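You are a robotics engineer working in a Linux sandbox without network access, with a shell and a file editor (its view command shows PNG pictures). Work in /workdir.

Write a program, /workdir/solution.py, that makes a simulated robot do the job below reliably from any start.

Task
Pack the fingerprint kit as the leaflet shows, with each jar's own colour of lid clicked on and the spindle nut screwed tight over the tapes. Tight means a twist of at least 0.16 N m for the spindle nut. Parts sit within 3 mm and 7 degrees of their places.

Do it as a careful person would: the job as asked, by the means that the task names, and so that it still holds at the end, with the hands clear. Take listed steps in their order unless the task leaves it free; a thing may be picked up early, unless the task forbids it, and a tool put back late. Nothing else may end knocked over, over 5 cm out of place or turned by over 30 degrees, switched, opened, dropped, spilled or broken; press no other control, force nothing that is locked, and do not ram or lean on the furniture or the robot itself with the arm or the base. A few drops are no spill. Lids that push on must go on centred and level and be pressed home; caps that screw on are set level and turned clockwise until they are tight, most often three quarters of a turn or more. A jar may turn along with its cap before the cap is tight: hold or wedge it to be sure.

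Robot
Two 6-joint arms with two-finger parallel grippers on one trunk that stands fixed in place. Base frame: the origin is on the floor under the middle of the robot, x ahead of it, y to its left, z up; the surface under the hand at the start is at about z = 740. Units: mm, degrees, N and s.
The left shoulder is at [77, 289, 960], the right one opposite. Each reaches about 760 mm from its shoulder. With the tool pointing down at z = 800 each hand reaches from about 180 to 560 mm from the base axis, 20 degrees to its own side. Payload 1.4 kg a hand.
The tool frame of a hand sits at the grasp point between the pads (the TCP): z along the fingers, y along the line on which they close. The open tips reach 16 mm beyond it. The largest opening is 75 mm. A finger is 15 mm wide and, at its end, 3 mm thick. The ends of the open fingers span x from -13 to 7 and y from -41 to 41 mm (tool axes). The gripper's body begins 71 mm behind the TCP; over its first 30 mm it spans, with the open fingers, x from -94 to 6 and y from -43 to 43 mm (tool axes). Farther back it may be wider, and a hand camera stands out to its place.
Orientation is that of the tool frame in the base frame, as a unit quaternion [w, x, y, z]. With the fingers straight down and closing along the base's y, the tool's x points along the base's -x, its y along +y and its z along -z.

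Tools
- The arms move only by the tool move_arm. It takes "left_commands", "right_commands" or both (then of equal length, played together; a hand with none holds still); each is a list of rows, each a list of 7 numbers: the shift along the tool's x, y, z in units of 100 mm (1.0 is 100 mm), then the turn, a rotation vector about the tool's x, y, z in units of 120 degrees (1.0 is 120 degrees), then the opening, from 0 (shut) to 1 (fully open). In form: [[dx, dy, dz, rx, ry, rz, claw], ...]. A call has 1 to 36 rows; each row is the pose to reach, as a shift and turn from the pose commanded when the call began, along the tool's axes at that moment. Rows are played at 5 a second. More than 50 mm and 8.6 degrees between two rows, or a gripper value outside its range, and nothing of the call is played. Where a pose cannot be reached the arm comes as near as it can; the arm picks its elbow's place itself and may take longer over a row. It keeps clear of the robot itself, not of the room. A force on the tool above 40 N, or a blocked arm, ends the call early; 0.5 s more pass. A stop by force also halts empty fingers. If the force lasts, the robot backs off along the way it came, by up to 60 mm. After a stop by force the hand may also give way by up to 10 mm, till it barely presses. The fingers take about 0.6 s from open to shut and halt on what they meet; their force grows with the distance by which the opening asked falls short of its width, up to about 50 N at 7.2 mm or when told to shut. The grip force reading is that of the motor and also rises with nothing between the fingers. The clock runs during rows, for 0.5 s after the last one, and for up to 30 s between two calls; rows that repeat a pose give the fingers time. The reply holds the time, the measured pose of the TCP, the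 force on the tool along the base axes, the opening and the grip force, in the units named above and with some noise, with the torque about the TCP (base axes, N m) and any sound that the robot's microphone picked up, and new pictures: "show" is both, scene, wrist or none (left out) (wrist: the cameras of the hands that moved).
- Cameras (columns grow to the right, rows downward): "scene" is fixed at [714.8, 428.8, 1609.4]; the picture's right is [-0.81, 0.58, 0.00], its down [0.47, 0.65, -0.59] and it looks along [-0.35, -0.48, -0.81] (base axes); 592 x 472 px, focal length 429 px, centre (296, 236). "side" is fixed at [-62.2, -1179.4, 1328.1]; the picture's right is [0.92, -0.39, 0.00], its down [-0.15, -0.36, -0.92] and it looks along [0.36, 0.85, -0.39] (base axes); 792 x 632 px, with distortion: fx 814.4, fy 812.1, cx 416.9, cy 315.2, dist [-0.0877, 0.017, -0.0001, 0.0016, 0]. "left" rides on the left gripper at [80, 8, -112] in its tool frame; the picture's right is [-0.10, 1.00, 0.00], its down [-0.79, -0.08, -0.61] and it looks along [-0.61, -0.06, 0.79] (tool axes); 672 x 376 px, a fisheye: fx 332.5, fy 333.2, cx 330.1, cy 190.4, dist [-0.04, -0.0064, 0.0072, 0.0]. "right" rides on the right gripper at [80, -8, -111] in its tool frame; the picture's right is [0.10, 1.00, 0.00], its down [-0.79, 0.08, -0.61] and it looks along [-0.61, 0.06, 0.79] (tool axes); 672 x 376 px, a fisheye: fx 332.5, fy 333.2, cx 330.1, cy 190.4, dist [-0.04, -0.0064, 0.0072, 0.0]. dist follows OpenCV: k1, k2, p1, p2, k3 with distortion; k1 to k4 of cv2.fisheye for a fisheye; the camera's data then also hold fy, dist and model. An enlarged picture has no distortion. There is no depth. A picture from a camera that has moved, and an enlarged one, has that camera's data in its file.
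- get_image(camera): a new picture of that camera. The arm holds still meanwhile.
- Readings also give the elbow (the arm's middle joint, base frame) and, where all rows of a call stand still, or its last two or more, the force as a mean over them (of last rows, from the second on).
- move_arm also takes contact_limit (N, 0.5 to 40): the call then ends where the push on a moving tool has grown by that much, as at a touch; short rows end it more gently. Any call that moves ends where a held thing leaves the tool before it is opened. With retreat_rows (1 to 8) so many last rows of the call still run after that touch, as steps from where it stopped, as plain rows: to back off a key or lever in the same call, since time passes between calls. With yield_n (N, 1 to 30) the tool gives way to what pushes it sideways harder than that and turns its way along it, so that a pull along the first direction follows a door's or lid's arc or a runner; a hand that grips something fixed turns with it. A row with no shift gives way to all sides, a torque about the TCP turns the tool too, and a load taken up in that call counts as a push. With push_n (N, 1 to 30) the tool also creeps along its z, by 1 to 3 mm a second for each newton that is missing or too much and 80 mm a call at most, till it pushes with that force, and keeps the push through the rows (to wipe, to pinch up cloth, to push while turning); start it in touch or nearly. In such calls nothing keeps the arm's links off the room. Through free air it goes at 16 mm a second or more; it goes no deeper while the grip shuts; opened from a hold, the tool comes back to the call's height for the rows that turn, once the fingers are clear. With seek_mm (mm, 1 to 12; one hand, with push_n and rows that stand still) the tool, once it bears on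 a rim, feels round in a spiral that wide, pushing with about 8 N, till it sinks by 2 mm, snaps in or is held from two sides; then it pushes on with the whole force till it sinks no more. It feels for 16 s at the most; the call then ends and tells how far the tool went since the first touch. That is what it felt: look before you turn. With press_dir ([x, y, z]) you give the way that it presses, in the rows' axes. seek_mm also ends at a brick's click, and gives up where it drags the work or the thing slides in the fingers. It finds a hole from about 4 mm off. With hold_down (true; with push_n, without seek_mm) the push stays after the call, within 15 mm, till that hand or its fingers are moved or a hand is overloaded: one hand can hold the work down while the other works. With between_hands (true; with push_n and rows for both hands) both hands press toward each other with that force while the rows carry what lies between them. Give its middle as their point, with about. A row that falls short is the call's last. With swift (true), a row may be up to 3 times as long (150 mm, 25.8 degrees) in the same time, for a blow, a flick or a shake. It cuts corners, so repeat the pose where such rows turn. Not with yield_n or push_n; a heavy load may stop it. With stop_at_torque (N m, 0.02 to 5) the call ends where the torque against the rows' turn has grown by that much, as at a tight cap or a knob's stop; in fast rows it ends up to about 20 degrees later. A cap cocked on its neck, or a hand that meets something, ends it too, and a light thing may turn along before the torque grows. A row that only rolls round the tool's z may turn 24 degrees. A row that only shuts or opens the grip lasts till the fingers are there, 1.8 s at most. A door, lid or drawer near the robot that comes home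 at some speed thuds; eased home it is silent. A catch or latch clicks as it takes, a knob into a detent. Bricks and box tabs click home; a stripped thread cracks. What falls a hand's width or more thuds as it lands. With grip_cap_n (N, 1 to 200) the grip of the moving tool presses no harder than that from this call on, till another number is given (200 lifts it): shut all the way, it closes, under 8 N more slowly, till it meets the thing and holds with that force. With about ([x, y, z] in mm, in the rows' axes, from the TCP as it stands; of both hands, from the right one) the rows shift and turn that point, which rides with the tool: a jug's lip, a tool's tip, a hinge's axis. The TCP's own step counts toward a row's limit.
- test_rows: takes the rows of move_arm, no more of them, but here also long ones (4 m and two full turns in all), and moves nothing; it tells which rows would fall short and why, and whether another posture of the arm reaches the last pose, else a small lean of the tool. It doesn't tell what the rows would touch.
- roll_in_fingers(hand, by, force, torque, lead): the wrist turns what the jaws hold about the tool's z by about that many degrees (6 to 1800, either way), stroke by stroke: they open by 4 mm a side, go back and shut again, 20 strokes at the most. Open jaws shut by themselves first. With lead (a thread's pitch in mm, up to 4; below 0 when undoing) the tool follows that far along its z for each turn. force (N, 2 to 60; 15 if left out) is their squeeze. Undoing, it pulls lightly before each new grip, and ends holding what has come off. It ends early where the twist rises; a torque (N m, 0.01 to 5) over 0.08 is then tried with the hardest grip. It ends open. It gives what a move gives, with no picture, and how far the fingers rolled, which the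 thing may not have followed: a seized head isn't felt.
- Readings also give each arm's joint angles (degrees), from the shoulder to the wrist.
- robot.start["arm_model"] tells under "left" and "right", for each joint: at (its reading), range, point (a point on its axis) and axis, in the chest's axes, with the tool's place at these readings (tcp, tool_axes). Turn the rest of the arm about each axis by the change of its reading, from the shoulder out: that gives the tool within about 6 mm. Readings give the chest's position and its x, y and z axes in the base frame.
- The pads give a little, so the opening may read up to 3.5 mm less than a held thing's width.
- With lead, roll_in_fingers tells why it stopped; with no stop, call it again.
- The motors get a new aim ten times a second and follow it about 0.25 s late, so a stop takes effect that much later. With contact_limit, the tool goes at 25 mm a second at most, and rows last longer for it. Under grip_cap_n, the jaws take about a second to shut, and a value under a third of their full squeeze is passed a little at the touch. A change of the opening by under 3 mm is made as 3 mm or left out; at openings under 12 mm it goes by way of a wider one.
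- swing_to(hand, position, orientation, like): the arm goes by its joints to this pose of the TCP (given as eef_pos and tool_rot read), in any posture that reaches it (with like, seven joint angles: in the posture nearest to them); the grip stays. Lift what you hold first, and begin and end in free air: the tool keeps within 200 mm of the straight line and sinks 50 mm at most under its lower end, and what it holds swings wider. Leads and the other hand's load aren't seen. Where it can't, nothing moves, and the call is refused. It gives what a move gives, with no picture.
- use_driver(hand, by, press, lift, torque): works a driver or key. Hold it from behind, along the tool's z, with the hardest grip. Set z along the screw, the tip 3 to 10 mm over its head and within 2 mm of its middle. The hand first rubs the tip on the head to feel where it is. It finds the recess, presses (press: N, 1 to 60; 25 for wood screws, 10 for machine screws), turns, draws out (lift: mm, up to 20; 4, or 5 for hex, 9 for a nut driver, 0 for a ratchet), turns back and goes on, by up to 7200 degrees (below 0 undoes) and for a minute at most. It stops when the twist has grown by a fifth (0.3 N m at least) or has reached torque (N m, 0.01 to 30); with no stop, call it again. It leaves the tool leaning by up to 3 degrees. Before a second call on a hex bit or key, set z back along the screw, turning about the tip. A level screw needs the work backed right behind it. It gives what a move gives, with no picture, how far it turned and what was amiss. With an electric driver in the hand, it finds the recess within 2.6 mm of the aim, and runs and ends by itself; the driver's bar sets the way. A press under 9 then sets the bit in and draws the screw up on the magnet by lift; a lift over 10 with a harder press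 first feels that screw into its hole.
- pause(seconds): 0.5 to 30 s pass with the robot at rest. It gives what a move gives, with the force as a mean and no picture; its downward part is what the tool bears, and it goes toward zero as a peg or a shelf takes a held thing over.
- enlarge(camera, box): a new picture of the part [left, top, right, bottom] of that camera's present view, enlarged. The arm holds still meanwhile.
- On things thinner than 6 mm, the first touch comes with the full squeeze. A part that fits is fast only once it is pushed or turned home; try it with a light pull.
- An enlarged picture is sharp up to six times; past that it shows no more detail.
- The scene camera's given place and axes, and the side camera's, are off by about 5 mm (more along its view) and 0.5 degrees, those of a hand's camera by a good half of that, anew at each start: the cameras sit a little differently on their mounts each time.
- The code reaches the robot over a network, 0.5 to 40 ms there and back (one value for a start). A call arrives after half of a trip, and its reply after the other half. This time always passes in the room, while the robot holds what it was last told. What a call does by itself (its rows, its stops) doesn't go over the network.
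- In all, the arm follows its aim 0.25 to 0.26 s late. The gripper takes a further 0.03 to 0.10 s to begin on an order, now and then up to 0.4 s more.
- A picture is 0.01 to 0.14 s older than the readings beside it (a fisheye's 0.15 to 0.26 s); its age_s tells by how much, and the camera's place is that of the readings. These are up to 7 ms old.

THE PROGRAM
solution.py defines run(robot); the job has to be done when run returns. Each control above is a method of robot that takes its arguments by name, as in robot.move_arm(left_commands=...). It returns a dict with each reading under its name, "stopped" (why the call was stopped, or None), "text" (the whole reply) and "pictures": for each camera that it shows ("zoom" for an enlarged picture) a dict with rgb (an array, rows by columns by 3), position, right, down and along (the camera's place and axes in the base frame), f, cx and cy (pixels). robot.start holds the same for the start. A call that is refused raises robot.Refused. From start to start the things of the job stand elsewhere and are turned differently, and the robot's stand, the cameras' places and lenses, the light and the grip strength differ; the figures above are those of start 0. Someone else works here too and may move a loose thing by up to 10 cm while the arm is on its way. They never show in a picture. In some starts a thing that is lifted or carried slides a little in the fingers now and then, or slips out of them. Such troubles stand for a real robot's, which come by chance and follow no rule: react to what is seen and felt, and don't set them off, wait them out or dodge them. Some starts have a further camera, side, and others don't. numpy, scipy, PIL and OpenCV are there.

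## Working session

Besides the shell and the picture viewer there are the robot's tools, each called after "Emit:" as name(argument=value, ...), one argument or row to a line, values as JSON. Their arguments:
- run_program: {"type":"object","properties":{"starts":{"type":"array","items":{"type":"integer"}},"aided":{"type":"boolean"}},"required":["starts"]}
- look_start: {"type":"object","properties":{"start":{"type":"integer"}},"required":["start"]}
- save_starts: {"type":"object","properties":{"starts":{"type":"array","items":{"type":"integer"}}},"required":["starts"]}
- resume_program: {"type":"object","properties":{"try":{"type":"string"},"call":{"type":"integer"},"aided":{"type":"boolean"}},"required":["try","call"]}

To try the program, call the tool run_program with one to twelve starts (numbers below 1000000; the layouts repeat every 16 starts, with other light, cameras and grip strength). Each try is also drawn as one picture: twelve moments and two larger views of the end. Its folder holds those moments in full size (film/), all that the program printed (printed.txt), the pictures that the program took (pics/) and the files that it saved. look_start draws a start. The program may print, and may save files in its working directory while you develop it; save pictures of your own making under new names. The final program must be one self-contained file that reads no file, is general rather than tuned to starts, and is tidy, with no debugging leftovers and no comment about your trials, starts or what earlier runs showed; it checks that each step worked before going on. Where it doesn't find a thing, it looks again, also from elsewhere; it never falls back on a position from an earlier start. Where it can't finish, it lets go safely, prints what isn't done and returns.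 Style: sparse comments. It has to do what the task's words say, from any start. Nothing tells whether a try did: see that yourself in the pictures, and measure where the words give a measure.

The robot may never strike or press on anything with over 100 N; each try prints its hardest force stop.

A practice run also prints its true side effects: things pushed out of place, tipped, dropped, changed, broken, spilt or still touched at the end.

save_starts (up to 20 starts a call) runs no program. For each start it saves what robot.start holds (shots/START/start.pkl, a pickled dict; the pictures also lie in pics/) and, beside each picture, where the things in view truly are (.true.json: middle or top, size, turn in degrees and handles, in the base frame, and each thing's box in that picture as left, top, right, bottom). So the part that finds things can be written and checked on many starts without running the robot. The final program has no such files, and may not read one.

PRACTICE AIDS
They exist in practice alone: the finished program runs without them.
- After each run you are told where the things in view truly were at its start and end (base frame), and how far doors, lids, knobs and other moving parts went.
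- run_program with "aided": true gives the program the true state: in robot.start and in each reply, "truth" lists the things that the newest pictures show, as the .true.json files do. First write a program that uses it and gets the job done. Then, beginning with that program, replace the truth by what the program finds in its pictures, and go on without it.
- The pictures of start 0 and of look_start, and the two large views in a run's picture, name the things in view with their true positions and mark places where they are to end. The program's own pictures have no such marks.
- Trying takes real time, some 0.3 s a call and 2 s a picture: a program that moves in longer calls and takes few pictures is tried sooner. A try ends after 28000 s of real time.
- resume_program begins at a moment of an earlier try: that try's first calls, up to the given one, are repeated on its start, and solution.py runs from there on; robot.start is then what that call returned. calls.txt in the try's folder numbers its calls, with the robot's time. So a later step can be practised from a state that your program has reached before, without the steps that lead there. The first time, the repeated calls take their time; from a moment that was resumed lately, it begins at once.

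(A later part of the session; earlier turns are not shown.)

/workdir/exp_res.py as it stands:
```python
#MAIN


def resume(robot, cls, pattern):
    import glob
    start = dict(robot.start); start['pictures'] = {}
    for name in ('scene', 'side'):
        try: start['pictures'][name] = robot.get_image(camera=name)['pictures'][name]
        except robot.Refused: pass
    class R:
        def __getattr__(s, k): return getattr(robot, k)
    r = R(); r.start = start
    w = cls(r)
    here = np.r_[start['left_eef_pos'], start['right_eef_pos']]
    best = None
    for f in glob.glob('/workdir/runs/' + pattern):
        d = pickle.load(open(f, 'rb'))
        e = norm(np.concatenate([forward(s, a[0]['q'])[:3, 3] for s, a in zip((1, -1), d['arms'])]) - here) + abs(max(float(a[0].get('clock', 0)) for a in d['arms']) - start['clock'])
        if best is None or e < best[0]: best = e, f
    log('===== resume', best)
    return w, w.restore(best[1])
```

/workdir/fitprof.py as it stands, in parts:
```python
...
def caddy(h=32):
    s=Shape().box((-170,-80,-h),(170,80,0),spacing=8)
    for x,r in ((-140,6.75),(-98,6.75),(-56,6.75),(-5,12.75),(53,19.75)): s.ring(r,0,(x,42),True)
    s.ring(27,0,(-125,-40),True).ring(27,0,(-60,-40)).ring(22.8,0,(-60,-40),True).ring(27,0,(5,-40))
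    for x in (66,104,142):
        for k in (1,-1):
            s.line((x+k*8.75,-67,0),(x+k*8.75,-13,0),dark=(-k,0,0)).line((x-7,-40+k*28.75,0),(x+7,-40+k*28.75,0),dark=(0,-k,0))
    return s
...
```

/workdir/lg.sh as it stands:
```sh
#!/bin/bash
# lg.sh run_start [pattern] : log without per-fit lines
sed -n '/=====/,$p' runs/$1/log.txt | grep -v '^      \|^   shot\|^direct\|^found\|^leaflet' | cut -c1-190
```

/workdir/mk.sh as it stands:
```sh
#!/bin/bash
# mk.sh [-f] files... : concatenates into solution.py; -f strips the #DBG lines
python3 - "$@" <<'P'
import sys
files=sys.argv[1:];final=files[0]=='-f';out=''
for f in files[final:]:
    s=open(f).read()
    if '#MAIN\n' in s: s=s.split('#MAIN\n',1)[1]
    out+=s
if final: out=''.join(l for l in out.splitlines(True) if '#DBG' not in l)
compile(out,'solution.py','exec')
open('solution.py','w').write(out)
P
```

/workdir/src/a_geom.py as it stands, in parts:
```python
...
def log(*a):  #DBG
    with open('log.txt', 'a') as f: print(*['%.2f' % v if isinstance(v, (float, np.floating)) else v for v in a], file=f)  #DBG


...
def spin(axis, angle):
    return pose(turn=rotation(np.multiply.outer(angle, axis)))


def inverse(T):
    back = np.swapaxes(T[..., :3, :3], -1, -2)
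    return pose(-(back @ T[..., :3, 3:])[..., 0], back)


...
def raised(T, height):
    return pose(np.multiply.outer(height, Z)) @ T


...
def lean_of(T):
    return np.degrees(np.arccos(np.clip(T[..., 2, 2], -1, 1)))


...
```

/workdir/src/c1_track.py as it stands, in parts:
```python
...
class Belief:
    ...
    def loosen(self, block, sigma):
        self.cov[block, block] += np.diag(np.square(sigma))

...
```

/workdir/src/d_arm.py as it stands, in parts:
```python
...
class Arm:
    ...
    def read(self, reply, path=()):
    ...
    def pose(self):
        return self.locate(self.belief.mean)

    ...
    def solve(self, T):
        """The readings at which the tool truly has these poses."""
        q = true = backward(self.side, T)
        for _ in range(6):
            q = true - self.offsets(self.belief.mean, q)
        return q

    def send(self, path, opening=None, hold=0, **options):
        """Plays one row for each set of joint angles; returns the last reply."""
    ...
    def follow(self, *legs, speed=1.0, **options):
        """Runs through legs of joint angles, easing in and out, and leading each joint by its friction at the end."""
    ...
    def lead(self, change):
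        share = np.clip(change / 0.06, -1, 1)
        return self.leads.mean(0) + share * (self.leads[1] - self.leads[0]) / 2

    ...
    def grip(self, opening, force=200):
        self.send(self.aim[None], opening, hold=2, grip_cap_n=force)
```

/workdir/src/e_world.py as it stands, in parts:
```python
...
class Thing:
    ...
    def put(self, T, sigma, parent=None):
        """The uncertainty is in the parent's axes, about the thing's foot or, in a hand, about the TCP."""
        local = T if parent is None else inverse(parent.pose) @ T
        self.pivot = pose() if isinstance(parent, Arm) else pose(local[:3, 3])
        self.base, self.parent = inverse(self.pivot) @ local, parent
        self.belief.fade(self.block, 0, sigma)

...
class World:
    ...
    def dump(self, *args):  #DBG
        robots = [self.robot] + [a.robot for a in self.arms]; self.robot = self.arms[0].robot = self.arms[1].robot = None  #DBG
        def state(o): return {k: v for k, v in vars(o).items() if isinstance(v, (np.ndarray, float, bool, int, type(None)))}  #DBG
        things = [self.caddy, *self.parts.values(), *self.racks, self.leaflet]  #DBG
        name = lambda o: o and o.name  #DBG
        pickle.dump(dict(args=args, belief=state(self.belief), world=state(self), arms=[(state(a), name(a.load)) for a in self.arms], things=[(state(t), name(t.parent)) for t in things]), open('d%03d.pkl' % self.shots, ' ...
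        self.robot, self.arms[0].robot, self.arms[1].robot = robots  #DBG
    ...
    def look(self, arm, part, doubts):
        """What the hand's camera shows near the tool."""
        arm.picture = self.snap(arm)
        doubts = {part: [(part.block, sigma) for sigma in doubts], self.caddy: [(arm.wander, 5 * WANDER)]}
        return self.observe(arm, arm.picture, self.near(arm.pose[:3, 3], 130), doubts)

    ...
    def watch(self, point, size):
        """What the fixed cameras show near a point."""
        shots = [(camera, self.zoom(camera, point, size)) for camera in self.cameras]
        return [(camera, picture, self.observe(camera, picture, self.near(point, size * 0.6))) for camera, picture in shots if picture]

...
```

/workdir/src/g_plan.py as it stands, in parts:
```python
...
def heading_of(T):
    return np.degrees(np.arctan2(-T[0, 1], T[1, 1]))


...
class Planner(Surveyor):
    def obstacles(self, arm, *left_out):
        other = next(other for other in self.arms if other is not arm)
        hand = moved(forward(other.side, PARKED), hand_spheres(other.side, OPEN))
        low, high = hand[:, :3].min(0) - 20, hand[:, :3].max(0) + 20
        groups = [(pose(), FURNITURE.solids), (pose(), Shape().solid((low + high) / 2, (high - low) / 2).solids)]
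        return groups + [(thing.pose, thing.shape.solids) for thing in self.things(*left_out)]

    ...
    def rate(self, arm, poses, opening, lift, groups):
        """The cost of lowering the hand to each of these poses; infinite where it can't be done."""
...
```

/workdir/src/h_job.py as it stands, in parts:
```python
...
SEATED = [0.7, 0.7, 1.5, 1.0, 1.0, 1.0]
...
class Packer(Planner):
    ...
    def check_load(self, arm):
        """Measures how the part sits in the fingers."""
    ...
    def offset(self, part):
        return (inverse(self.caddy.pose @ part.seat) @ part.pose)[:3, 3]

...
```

```bash
cd /workdir; tail -n2 runs/026_start0/calls.txt; cat > exp_nut3.py <<'E'
#MAIN
class P2(Packer):
    def state(self, arm, part, tag):
        log(tag, 'off', self.offset(part), 'lean', lean_of(part.pose), 'head', heading_of(arm.pose), 'F', arm.force, 'T', arm.torque, 'w', arm.width, 'lag', arm.aim - arm.q, arm.heard)
def run(robot):
    w,(name,grasp)=resume(robot,P2,'026_start0/d*.pkl')
    arm=next(a for a in w.arms if a.name==name);part=arm.load
    seat=w.caddy.pose@part.seat
    T0=inverse(raised(seat,w.offset(part)[2]))@arm.pose
    tool=lambda a,h: raised(seat,h)@spin(Z,a)@T0
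    A=np.arange(-90,91,10.)
    log('costs',np.c_[A,w.rate(arm,tool(A,7),48,25,w.obstacles(arm,part))].T)
    a=0
    for k in range(8):
        h=w.offset(part)[2]
        for e in ([-25,-50] if k==0 else [0,-50]):
            path=arm.solve(tool(np.arange(a,e-.1,-5.)[1:],h-1.))
            r=arm.send(path+arm.lead(path[-1]-path[-2]),hold=1,stop_at_torque=0.15)
            a=e
            w.state(arm,part,'turn %d'%e)
            if r['stopped']: break
        w.check_load(arm);w.state(arm,part,'seen')
        if r['stopped']: break
        local=part.local(w.belief.mean);rest=part.pose
        arm.grip(48);arm.load=None;part.put(rest,SEATED,w.caddy)
        w.look(arm,part,[[2,2,3,3,3,0]]);w.state(arm,part,'free')
        h=w.offset(part)[2];a=50
        arm.follow(arm.solve(tool(np.arange(-45,51,5.),h+.5)),hold=2)
        w.look(arm,part,[[2,2,3,3,3,0]]);w.state(arm,part,'back')
        arm.grip(0,12)
        part.put(part.pose,[.5]*6,arm);arm.load=part
        w.state(arm,part,'regrip')
    w.watch(part.pose[:3,3],120)
    arm.read(robot.pause(seconds=0.5))
    w.dump(arm.name,grasp)
E
./mk.sh src/[a-h]*.py exp_res.py exp_nut3.py
```

```text
106 187.6 s enlarge
107 188.9 s pause
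```

Emit:
resume_program(
  try="026_start0",
  call=107,
)

```text
start 0: the program ran to its end; ended at 305 s after 69 calls; force stops 0; side effects: fk nut is still touched; picture: runs/027_start0/film.png
truly, at the start (base frame, mm): kit caddy middle [383.0, -36.0, 788.0], turned 5.0 degrees; powder jar middle [244.0, 143.0, 763.0], turned -52.0 degrees; powder jar middle [378.0, 354.0, 763.0], turned -165.0 degrees; powder jar middle [554.0, 276.0, 763.0], turned 99.0 degrees; powder brush middle [454.0, 245.0, 813.0], turned -94.0 degrees; powder brush middle [447.0, 141.0, 813.0], turned -94.0 degrees; magnetic wand middle [451.0, 193.0, 797.0], turned -94.0 degrees; card pack middle [407.0, -379.0, 781.0], turned -120.0 degrees; card pack middle [383.0, -421.0, 781.0], turned -120.0 degrees; ink box middle [431.0, -337.0, 781.0], turned -120.0 degrees; ultraviolet torch middle [553.0, -347.0, 783.0], turned 137.0 degrees; brass loupe middle [547.0, -223.0, 762.0], turned -136.0 degrees; lifting tape roll middle [271.0, -316.0, 752.0], turned 0.0 degrees; lifting tape roll middle [232.0, -424.0, 752.0], turned -110.0 degrees; jar lid middle [370.0, 265.0, 747.0], turned 87.0 degrees; jar lid middle [360.0, 162.0, 747.0], turned -32.0 degrees
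truly, at the end (base frame, mm): kit caddy middle [383.0, -36.0, 788.0], turned 5.0 degrees; powder jar middle [244.0, 143.0, 763.0], turned -52.0 degrees; powder jar middle [378.0, 354.0, 763.0], turned -165.0 degrees; powder jar middle [554.0, 276.0, 763.0], turned 99.0 degrees; powder brush middle [454.0, 245.0, 813.0], turned -94.0 degrees; powder brush middle [447.0, 141.0, 813.0], turned -94.0 degrees; magnetic wand middle [451.0, 193.0, 797.0], turned -94.0 degrees; card pack middle [407.0, -379.0, 781.0], turned -120.0 degrees; card pack middle [383.0, -421.0, 781.0], turned -120.0 degrees; ink box middle [431.0, -337.0, 781.0], turned -120.0 degrees; ultraviolet torch middle [553.0, -347.0, 783.0], turned 137.0 degrees; brass loupe middle [547.0, -223.0, 762.0], turned -136.0 degrees; lifting tape roll middle [504.0, 15.0, 786.0], turned -91.0 degrees; lifting tape roll middle [503.0, 16.0, 810.0], turned -141.0 degrees; jar lid middle [370.0, 265.0, 747.0], turned 87.0 degrees; jar lid middle [360.0, 162.0, 747.0], turned -32.0 degrees
```

```bash
cd /workdir; ./lg.sh 027_start0 | cut -c1-150; ls runs/027_start0/s*.jpg | tail -3
```

```text
===== resume (np.float64(1.9928923172816184), '/workdir/runs/026_start0/d056.pkl')
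costs [[-90.   -80.   -70.   -60.   -50.   -40.   -30.   -20.   -10.     0.    10.    20.    30.    40.    50.    60.    70.    80.    90.  ]
 [   inf    inf    inf   4.23   2.94   2.35   2.08   1.96   1.92   1.94   2.01   2.17   2.5    3.18   5.37    inf    inf    inf    inf]]
turn -25 off [ 0.42 -1.15  7.73] lean 0.07 head 16.36 F [-7.1 -4.4  2.5] T [-0.04  0.02  0.09] w 34.60 lag [ 0.06  0.56 -0.34  0.63  0.71  0.88] 
turn -50 off [0.07 0.19 7.1 ] lean 0.63 head -8.41 F [-8.  -7.6  0.6] T [ 0.06 -0.03  0.09] w 34.60 lag [-0.06  0.33  0.    0.48  0.1   0.86] 
seen off [0.45 0.13 7.8 ] lean 0.91 head -7.75 F [-8.  -7.6  0.6] T [ 0.06 -0.03  0.09] w 34.60 lag [-0.06  0.33  0.    0.48  0.1   0.86] 
free off [-0.34  0.06  8.21] lean 0.26 head -8.81 F [2.4 2.6 1.4] T [-0.01  0.02  0.02] w 47.50 lag [-0.02  0.39 -0.25  0.31 -0.04  0.55] 
back off [0.35 0.51 7.56] lean 0.19 head 91.30 F [-10.   -5.5  -1.7] T [-0.01 -0.05 -0.04] w 47.50 lag [-0.11  0.58 -0.82  1.01 -0.46 -0.61] 
regrip off [0.35 0.51 7.56] lean 0.19 head 91.79 F [8.  5.5 3.1] T [-0.13  0.09 -0.02] w 34.90 lag [-0.06  0.54 -0.89  1.37 -0.48 -0.02] 
turn 0 off [ 1.73 -3.88  6.73] lean 0.46 head 41.56 F [ 5.5  3.2 -0.9] T [-0.05 -0.03  0.09] w 34.90 lag [-0.09 -0.4   0.46 -0.97  0.74  0.83] 
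turn -50 off [-1.11 -1.58  6.07] lean 0.54 head -8.29 F [-7.3 -8.   0.8] T [0.04 0.01 0.1 ] w 34.90 lag [-0.09  0.29 -0.46  1.23  0.34  0.93] 
seen off [-0.41  0.14  7.96] lean 0.31 head -7.92 F [-7.3 -8.   0.8] T [0.04 0.01 0.1 ] w 34.90 lag [-0.09  0.29 -0.46  1.23  0.34  0.93] 
free off [-0.35  0.04  7.84] lean 0.26 head -8.91 F [3.1 2.1 0.3] T [0.02 0.01 0.04] w 47.90 lag [-0.06  0.12 -0.09  0.21  0.17  0.31] 
back off [ 0.18 -0.02  7.59] lean 0.22 head 91.06 F [-9.6 -5.6 -0.9] T [ 0.04 -0.08 -0.06] w 47.90 lag [-0.03  0.78 -1.18  1.16 -0.52 -0.46] 
regrip off [ 0.18 -0.02  7.59] lean 0.22 head 91.48 F [7.9 4.2 4.2] T [-0.14  0.09 -0.04] w 34.60 lag [-0.02  0.49 -0.61  1.36 -0.45 -0.01] 
turn 0 off [ 0.37 -3.78  6.66] lean 0.38 head 41.67 F [7.8 5.1 1.1] T [-0.1   0.1   0.13] w 34.60 lag [-0.12 -0.07 -0.2  -0.32  0.86  0.64] 
turn -50 off [-1.84 -1.22  6.61] lean 0.36 head -8.33 F [-6.8 -8.7 -0.1] T [ 0.03 -0.01  0.11] w 34.60 lag [-0.12  0.37 -0.4   1.1   0.35  0.84] 
seen off [-0.26  0.14  7.62] lean 0.37 head -8.00 F [-6.8 -8.7 -0.1] T [ 0.03 -0.01  0.11] w 34.60 lag [-0.12  0.37 -0.4   1.1   0.35  0.84] 
free off [-0.35  0.02  7.65] lean 0.06 head -9.06 F [5.  2.7 0. ] T [-0.02  0.05  0.03] w 47.50 lag [-0.1   0.03 -0.18 -0.04  0.18  0.23] 
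back off [ 0.1  -0.08  7.38] lean 0.16 head 91.32 F [-10.9  -5.9  -1.3] T [-0.02 -0.04 -0.06] w 47.50 lag [-0.12  0.7  -0.94  1.02 -0.6  -0.51] 
regrip off [ 0.1  -0.08  7.38] lean 0.16 head 91.60 F [8.  4.7 6. ] T [-0.16  0.09 -0.09] w 34.70 lag [-0.01  0.16  0.11  0.77 -0.38 -0.15] 
turn 0 off [ 0.44 -2.71  6.55] lean 0.52 head 41.30 F [5.6 2.6 2. ] T [-0.04  0.05  0.08] w 34.70 lag [-0.04 -0.06 -0.16 -0.35  0.84  0.46] 
turn -50 off [-0.78 -1.    6.24] lean 0.27 head -8.23 F [-7.8 -7.5  0. ] T [0.   0.02 0.13] w 34.70 lag [-0.07  0.29 -0.24  0.94  0.49  0.95] 
seen off [-0.18  0.15  7.34] lean 0.22 head -7.85 F [-7.8 -7.5  0. ] T [0.   0.02 0.13] w 34.70 lag [-0.07  0.29 -0.24  0.94  0.49  0.95] 
free off [-0.33  0.06  7.32] lean 0.26 head -9.08 F [2.2 2.3 1.5] T [ 0.04 -0.02  0.07] w 47.70 lag [-0.09  0.3  -0.29  0.79  0.39  0.24] 
back off [0.11 0.01 7.13] lean 0.19 head 91.26 F [-9.8 -4.8 -1.1] T [ 0.   -0.05 -0.05] w 47.70 lag [-0.11  0.16  0.3   0.12 -0.56 -0.73] 
regrip off [0.11 0.01 7.13] lean 0.19 head 91.71 F [9.  5.  3.2] T [-0.14  0.13 -0.02] w 34.90 lag [-0.04  0.33 -0.77  1.48 -0.65 -0.14] 
turn 0 off [ 1.56 -4.13  7.42] lean 0.52 head 41.80 F [ 2.5  2.8 -2.4] T [-0.07 -0.05  0.1 ] w 34.90 lag [ 0.02 -0.29 -0.21 -0.32  0.97  1.03] 
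turn -50 off [-0.88 -1.93  6.97] lean 0.45 head -8.20 F [-7.2 -7.4 -0.1] T [-0.02  0.    0.09] w 34.90 lag [-0.02  0.21 -0.51  1.21  0.75  0.96] 
seen off [-0.45  0.05  7.13] lean 0.03 head -8.04 F [-7.2 -7.4 -0.1] T [-0.02  0.    0.09] w 34.90 lag [-0.02  0.21 -0.51  1.21  0.75  0.96] 
free off [-0.34  0.05  7.12] lean 0.13 head -8.95 F [-3.6 -3.1 -1.2] T [ 0.07 -0.01  0.1 ] w 48.10 lag [-0.    0.26 -0.52  0.77  0.46  0.49] 
back off [ 0.18 -0.02  6.84] lean 0.18 head 91.15 F [-10.5  -4.9  -0.5] T [ 0.01 -0.06 -0.06] w 48.10 lag [-0.05  0.38 -0.17  0.65 -0.51 -0.67] 
regrip off [ 0.18 -0.02  6.84] lean 0.18 head 91.64 F [-0.8 -1.4  0.1] T [ 0.01 -0.08  0.01] w 34.40 lag [ 0.06 -0.18  0.22  0.64 -0.53 -0.01] 
turn 0 off [ 1.01 -2.82  6.63] lean 0.29 head 41.71 F [ 4.8  3.4 -0.4] T [-0.05  0.05  0.11] w 34.40 lag [-0.16 -0.2  -0.39 -0.13  0.71  0.75] 
turn -50 off [-0.83 -1.08  6.24] lean 0.22 head -8.27 F [-8.2 -8.3  0.2] T [0.08 0.01 0.1 ] w 34.40 lag [-0.06 -0.15  0.16  0.58  0.92  0.78] 
seen off [-0.29  0.11  6.79] lean 0.16 head -8.03 F [-8.2 -8.3  0.2] T [0.08 0.01 0.1 ] w 34.40 lag [-0.06 -0.15  0.16  0.58  0.92  0.78] 
free off [-0.45 -0.01  6.8 ] lean 0.01 head -8.95 F [ 0.8  1.4 -0.3] T [0.03 0.03 0.07] w 48.40 lag [-0.04 -0.17  0.23  0.36  0.36  0.24] 
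back off [ 0.06 -0.09  6.56] lean 0.14 head 91.04 F [-6.6 -1.9  0.8] T [-0.03 -0.07 -0.05] w 48.40 lag [-0.07  0.52 -0.53  0.91 -0.45 -0.64] 
regrip off [ 0.06 -0.09  6.56] lean 0.14 head 91.41 F [-4.2 -2.7  0.6] T [ 0.01 -0.16 -0.09] w 34.60 lag [ 0.   -0.05  0.64  0.43 -0.44 -0.16] 
turn 0 off [ 0.83 -3.23  5.85] lean 0.60 head 41.64 F [6.1 4.8 3.1] T [-0.11  0.05  0.07] w 34.60 lag [ 0.03  0.06 -0.19 -0.33  1.04  0.75] 
turn -50 off [-0.58 -1.65  5.64] lean 0.28 head -8.28 F [-7.1 -6.2  0.2] T [-0.06  0.03  0.14] w 34.60 lag [-0.01  0.26  0.01  0.67  0.68  0.91] 
seen off [-0.23  0.11  6.55] lean 0.23 head -7.86 F [-7.1 -6.2  0.2] T [-0.06  0.03  0.14] w 34.60 lag [-0.01  0.26  0.01  0.67  0.68  0.91] 
free off [-0.19  0.09  6.48] lean 0.23 head -9.07 F [1.9 1.6 0.9] T [0.06 0.02 0.08] w 47.50 lag [-0.07  0.25 -0.06  0.54  0.57  0.22] 
back off [0.21 0.01 6.28] lean 0.20 head 91.10 F [-8.3 -5.7 -2.1] T [-0.04 -0.08 -0.08] w 47.50 lag [-0.16  0.49 -0.61  0.97 -0.6  -0.83] 
regrip off [0.21 0.01 6.28] lean 0.20 head 91.47 F [-2.  -1.3  0.1] T [-0.01 -0.04 -0.07] w 34.90 lag [-0.02  0.31 -0.65  1.41 -0.68 -0.26] 
turn 0 off [ 2.6  -3.15  6.81] lean 0.51 head 41.85 F [-1.4  0.  -3.7] T [ 0.01 -0.18  0.1 ] w 34.90 lag [-0.13 -0.36 -0.05 -0.46  0.62  0.98] 
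turn -50 off [ 0.19 -1.74  6.55] lean 0.19 head -8.32 F [-7.  -7.6 -0.4] T [-0.01  0.01  0.11] w 34.90 lag [-0.12 -0.22  0.37  0.52  0.66  0.75] 
seen off [-0.25  0.    6.2 ] lean 0.14 head -8.07 F [-7.  -7.6 -0.4] T [-0.01  0.01  0.11] w 34.90 lag [-0.12 -0.22  0.37  0.52  0.66  0.75] 
free off [-0.29 -0.04  6.29] lean 0.18 head -9.21 F [7.3 6.2 0. ] T [0.02 0.03 0.05] w 48.10 lag [-0.11 -0.16 -0.45  0.42  0.18  0.25] 
back off [ 0.09 -0.1   6.06] lean 0.14 head 91.38 F [-1.5 -0.3  1.5] T [-0.04 -0.09 -0.02] w 48.10 lag [-0.09  0.65 -0.73  1.02 -0.43 -0.56] 
regrip off [ 0.09 -0.1   6.06] lean 0.14 head 91.73 F [6.3 4.3 4.4] T [-0.15  0.01 -0.09] w 34.20 lag [ 0.05  0.18  0.14  0.68 -0.29 -0.05] 
runs/027_start0/s080.jpg
runs/027_start0/s081.jpg
runs/027_start0/s082.jpg
```

```bash
cd /workdir; tail -n1 runs/027_start0/calls.txt; cat > exp_nut3.py <<'E'
#MAIN
class P2(Packer):
    def state(self, arm, part, tag):
        log(tag, 'off', self.offset(part), 'head', heading_of(arm.pose), 'F', arm.force, 'T', arm.torque, 'w', arm.width, 'lag', arm.aim - arm.q, arm.heard)
def run(robot):
    w,(name,grasp)=resume(robot,P2,'027_start0/d*.pkl')
    arm=next(a for a in w.arms if a.name==name);part=arm.load
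    seat=w.caddy.pose@part.seat
    T0=spin(Z,-50)@inverse(raised(seat,w.offset(part)[2]))@arm.pose
    T0[:2,3]=(spin(Z,heading_of(T0)-heading_of(grasp))@grasp)[:2,3]
    tool=lambda a,h: raised(seat,h)@spin(Z,a)@T0
    arm.load=None;part.put(part.pose,SEATED,w.caddy)
    for k in range(30):
        h=w.offset(part)[2]
        path=arm.solve(tool(np.arange(45,-51,-5.),h-.5))
        r=arm.send(path+arm.lead(path[-1]-path[-2]),hold=0,stop_at_torque=0.15)
        w.state(arm,part,'turn')
        if r['stopped']: break
        arm.grip(48)
        arm.follow(arm.solve(tool(np.arange(-45,51,5.),h)),hold=1)
        w.belief.loosen(part.block,[0,0,.4,0,0,0])
        w.look(arm,part,[[2,2,3,3,3,0]])
        arm.grip(0,8)
        if w.offset(part)[2]<2.6: arm.read(robot.pause(seconds=0.5));w.dump(arm.name,T0)
    for i in range(2):
        arm.read(robot.pause(seconds=1));w.state(arm,part,'pause')
    w.look(arm,part,[[2,2,3,3,3,0]]);w.state(arm,part,'seen')
    w.watch(part.pose[:3,3],120)
    arm.read(robot.pause(seconds=0.5))
    w.dump(arm.name,T0)
E
./mk.sh src/[a-h]*.py exp_res.py exp_nut3.py
```

```text
176 304.7 s pause
```

Emit:
resume_program(
  try="027_start0",
  call=176,
)

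```text
start 0: the program ran to its end; ended at 499 s after 81 calls; force stops 0; side effects: fk nut is still touched; picture: runs/028_start0/film.png
truly, at the start (base frame, mm): kit caddy middle [383.0, -36.0, 788.0], turned 5.0 degrees; powder jar middle [244.0, 143.0, 763.0], turned -52.0 degrees; powder jar middle [378.0, 354.0, 763.0], turned -165.0 degrees; powder jar middle [554.0, 276.0, 763.0], turned 99.0 degrees; powder brush middle [454.0, 245.0, 813.0], turned -94.0 degrees; powder brush middle [447.0, 141.0, 813.0], turned -94.0 degrees; magnetic wand middle [451.0, 193.0, 797.0], turned -94.0 degrees; card pack middle [407.0, -379.0, 781.0], turned -120.0 degrees; card pack middle [383.0, -421.0, 781.0], turned -120.0 degrees; ink box middle [431.0, -337.0, 781.0], turned -120.0 degrees; ultraviolet torch middle [553.0, -347.0, 783.0], turned 137.0 degrees; brass loupe middle [547.0, -223.0, 762.0], turned -136.0 degrees; lifting tape roll middle [271.0, -316.0, 752.0], turned 0.0 degrees; lifting tape roll middle [232.0, -424.0, 752.0], turned -110.0 degrees; jar lid middle [370.0, 265.0, 747.0], turned 87.0 degrees; jar lid middle [360.0, 162.0, 747.0], turned -32.0 degrees
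truly, at the end (base frame, mm): kit caddy middle [383.0, -36.0, 788.0], turned 5.0 degrees; powder jar middle [244.0, 143.0, 763.0], turned -52.0 degrees; powder jar middle [378.0, 354.0, 763.0], turned -165.0 degrees; powder jar middle [554.0, 276.0, 763.0], turned 99.0 degrees; powder brush middle [454.0, 245.0, 813.0], turned -94.0 degrees; powder brush middle [447.0, 141.0, 813.0], turned -94.0 degrees; magnetic wand middle [451.0, 193.0, 797.0], turned -94.0 degrees; card pack middle [407.0, -379.0, 781.0], turned -120.0 degrees; card pack middle [383.0, -421.0, 781.0], turned -120.0 degrees; ink box middle [431.0, -337.0, 781.0], turned -120.0 degrees; ultraviolet torch middle [553.0, -347.0, 783.0], turned 137.0 degrees; brass loupe middle [547.0, -223.0, 762.0], turned -136.0 degrees; lifting tape roll middle [504.0, 15.0, 786.0], turned -91.0 degrees; lifting tape roll middle [503.0, 16.0, 810.0], turned -141.0 degrees; jar lid middle [370.0, 265.0, 747.0], turned 87.0 degrees; jar lid middle [360.0, 162.0, 747.0], turned -32.0 degrees
```

```bash
cd /workdir; ./lg.sh 028_start0 | cut -c1-150; ls runs/028_start0/s*.jpg runs/028_start0/d*| tail -12; tail -n 22 runs/028_start0/calls.txt
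```

```text
===== resume (np.float64(2.713845043780955), '/workdir/runs/027_start0/d082.pkl')
turn off [-0.19  0.08  5.95] head -6.96 F [-8.5 -6.3  0.3] T [0.1  0.09 0.09] w 34.20 lag [ 0.04  0.32 -0.22  0.62  1.42  1.6 ] 
turn off [0.2  0.27 5.49] head -6.99 F [-7.4 -8.   0.4] T [ 0.03 -0.05  0.11] w 34.40 lag [ 0.01  0.59 -0.83  1.67  0.77  1.63] 
turn off [0.15 0.07 5.31] head -6.93 F [-7.4 -7.  -0.6] T [ 0.15 -0.02  0.09] w 34.70 lag [ 0.04  0.28 -0.2   1.35  0.8   1.53] 
turn off [0.14 0.07 5.02] head -7.15 F [-7.2 -7.7  0.4] T [0.08 0.   0.11] w 34.60 lag [ 0.01  0.19 -0.07  1.29  0.71  1.23] 
turn off [0.13 0.05 4.82] head -7.16 F [-7.  -7.3  0.5] T [ 0.06 -0.06  0.11] w 34.40 lag [ 0.06  0.54 -0.79  2.14  0.54  1.41] 
turn off [0.13 0.03 4.44] head -6.81 F [-6.9 -6.4  0.5] T [0.   0.   0.08] w 34.60 lag [-0.    0.43 -0.46  1.49  0.71  1.58] 
turn off [0.13 0.01 4.25] head -6.90 F [-7.  -6.6  0.3] T [0.15 0.   0.12] w 34.70 lag [ 0.03  0.3  -0.24  1.31  0.89  1.55] 
turn off [ 0.12 -0.01  4.03] head -6.92 F [-7.  -7.5 -0.4] T [0.04 0.02 0.08] w 34.20 lag [ 0.06  0.59 -0.74  1.72  0.78  1.65] 
turn off [ 0.11 -0.03  3.71] head -6.75 F [-7.4 -7.   0.8] T [-0.01 -0.07  0.08] w 34.40 lag [ 0.09  0.43 -0.74  1.96  0.94  1.73] 
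turn off [ 0.11 -0.07  3.48] head -6.97 F [-7.4 -7.4  0.8] T [ 0.04 -0.02  0.11] w 34.70 lag [ 0.05  0.48 -0.56  1.81  0.61  1.52] 
turn off [ 0.11 -0.08  3.19] head -6.81 F [-7.5 -6.5 -0.3] T [ 0.05 -0.05  0.1 ] w 34.40 lag [ 0.04  0.47 -0.61  1.73  0.92  1.6 ] 
turn off [ 0.11 -0.09  2.92] head -7.02 F [-6.9 -6.3  0.1] T [-0.06  0.    0.11] w 34.40 lag [ 0.05  0.7  -0.99  1.76  0.69  1.44] 
turn off [ 0.11 -0.1   2.67] head -7.15 F [-6.8 -7.2  0.1] T [ 0.04 -0.04  0.06] w 34.70 lag [ 0.05  0.31 -0.58  1.48  0.91  1.56] 
turn off [ 0.1  -0.13  2.4 ] head -7.56 F [-7.2 -6.8 -0.4] T [ 0.05 -0.02  0.09] w 34.70 lag [-0.03  0.41 -0.64  1.5   0.49  0.96] 
    REPLY {'stopped': 'stopped in row 5 (right hand): the torque grew by the amount asked; the commanded pose is now the measured one', 'stopped in ro
turn off [ 0.1  -0.16  2.08] head 74.52 F [-10.   -5.1  -3.2] T [ 0.05 -0.12 -0.12] w 34.00 lag [ -0.9    6.46 -12.97  14.25  -5.23 -18.92] 
pause off [ 0.1  -0.16  2.08] head 74.57 F [-9.  -4.6 -2.4] T [ 0.04 -0.1  -0.1 ] w 34.00 lag [ -0.89   6.43 -12.91  14.19  -5.14 -18.65] 
pause off [ 0.1  -0.16  2.08] head 74.63 F [-7.7 -3.8 -2. ] T [ 0.01 -0.12 -0.12] w 34.00 lag [ -0.91   6.43 -12.91  14.19  -5.13 -18.57] 
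seen off [ 0.1  -0.17  2.09] head 74.95 F [-7.7 -3.8 -2. ] T [ 0.01 -0.12 -0.12] w 34.00 lag [ -0.91   6.43 -12.91  14.19  -5.13 -18.57] 
runs/028_start0/s088.jpg
runs/028_start0/s089.jpg
runs/028_start0/s090.jpg
runs/028_start0/s091.jpg
runs/028_start0/s092.jpg
runs/028_start0/s093.jpg
runs/028_start0/s094.jpg
runs/028_start0/s095.jpg
runs/028_start0/s096.jpg
runs/028_start0/s097.jpg
runs/028_start0/s098.jpg
runs/028_start0/s099.jpg
236 462.4 s move_arm
237 462.4 s get_image
238 464.6 s move_arm
239 469.9 s move_arm
240 471.2 s move_arm
241 475.2 s move_arm
242 475.2 s get_image
243 477.4 s move_arm
244 478.4 s pause
245 484.7 s move_arm
246 486.0 s move_arm
247 489.9 s move_arm
248 489.9 s get_image
249 492.1 s move_arm
250 493.2 s pause
251 495.1 s move_arm
252 496.6 s pause
253 498.1 s pause
254 498.1 s get_image
255 498.2 s enlarge
256 498.2 s enlarge
257 499.5 s pause
```

```bash
cd /workdir && ls && wc -l src/*.py
```

```text
base.py
cal1.pkl
cal2.py
cal3.py
cam.py
det0.pkl
det8.pkl
ed.py
exp.py
exp_cal.py
exp_nut.py
exp_nut2.py
exp_nut3.py
exp_res.py
exp_servo.py
fingerG.npy
fitprof.py
lay.py
lg.sh
mk.sh
mont.py
off.py
old
pics
runs
sh.py
shots
solution.py
src
start0
surv.py
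t.py
t10.py
t11.py
t12.py
t13.py
t14.py
t15.py
t2.py
t3.py
t4.py
t5.py
t6.py
t7.py
t8.py
t9.py
v
  202 src/a_geom.py
  163 src/b_shapes.py
  167 src/c1_track.py
   99 src/c2_detect.py
  204 src/d_arm.py
  206 src/e_world.py
  122 src/f_survey.py
  146 src/g_plan.py
  164 src/h_job.py
 1473 total
```

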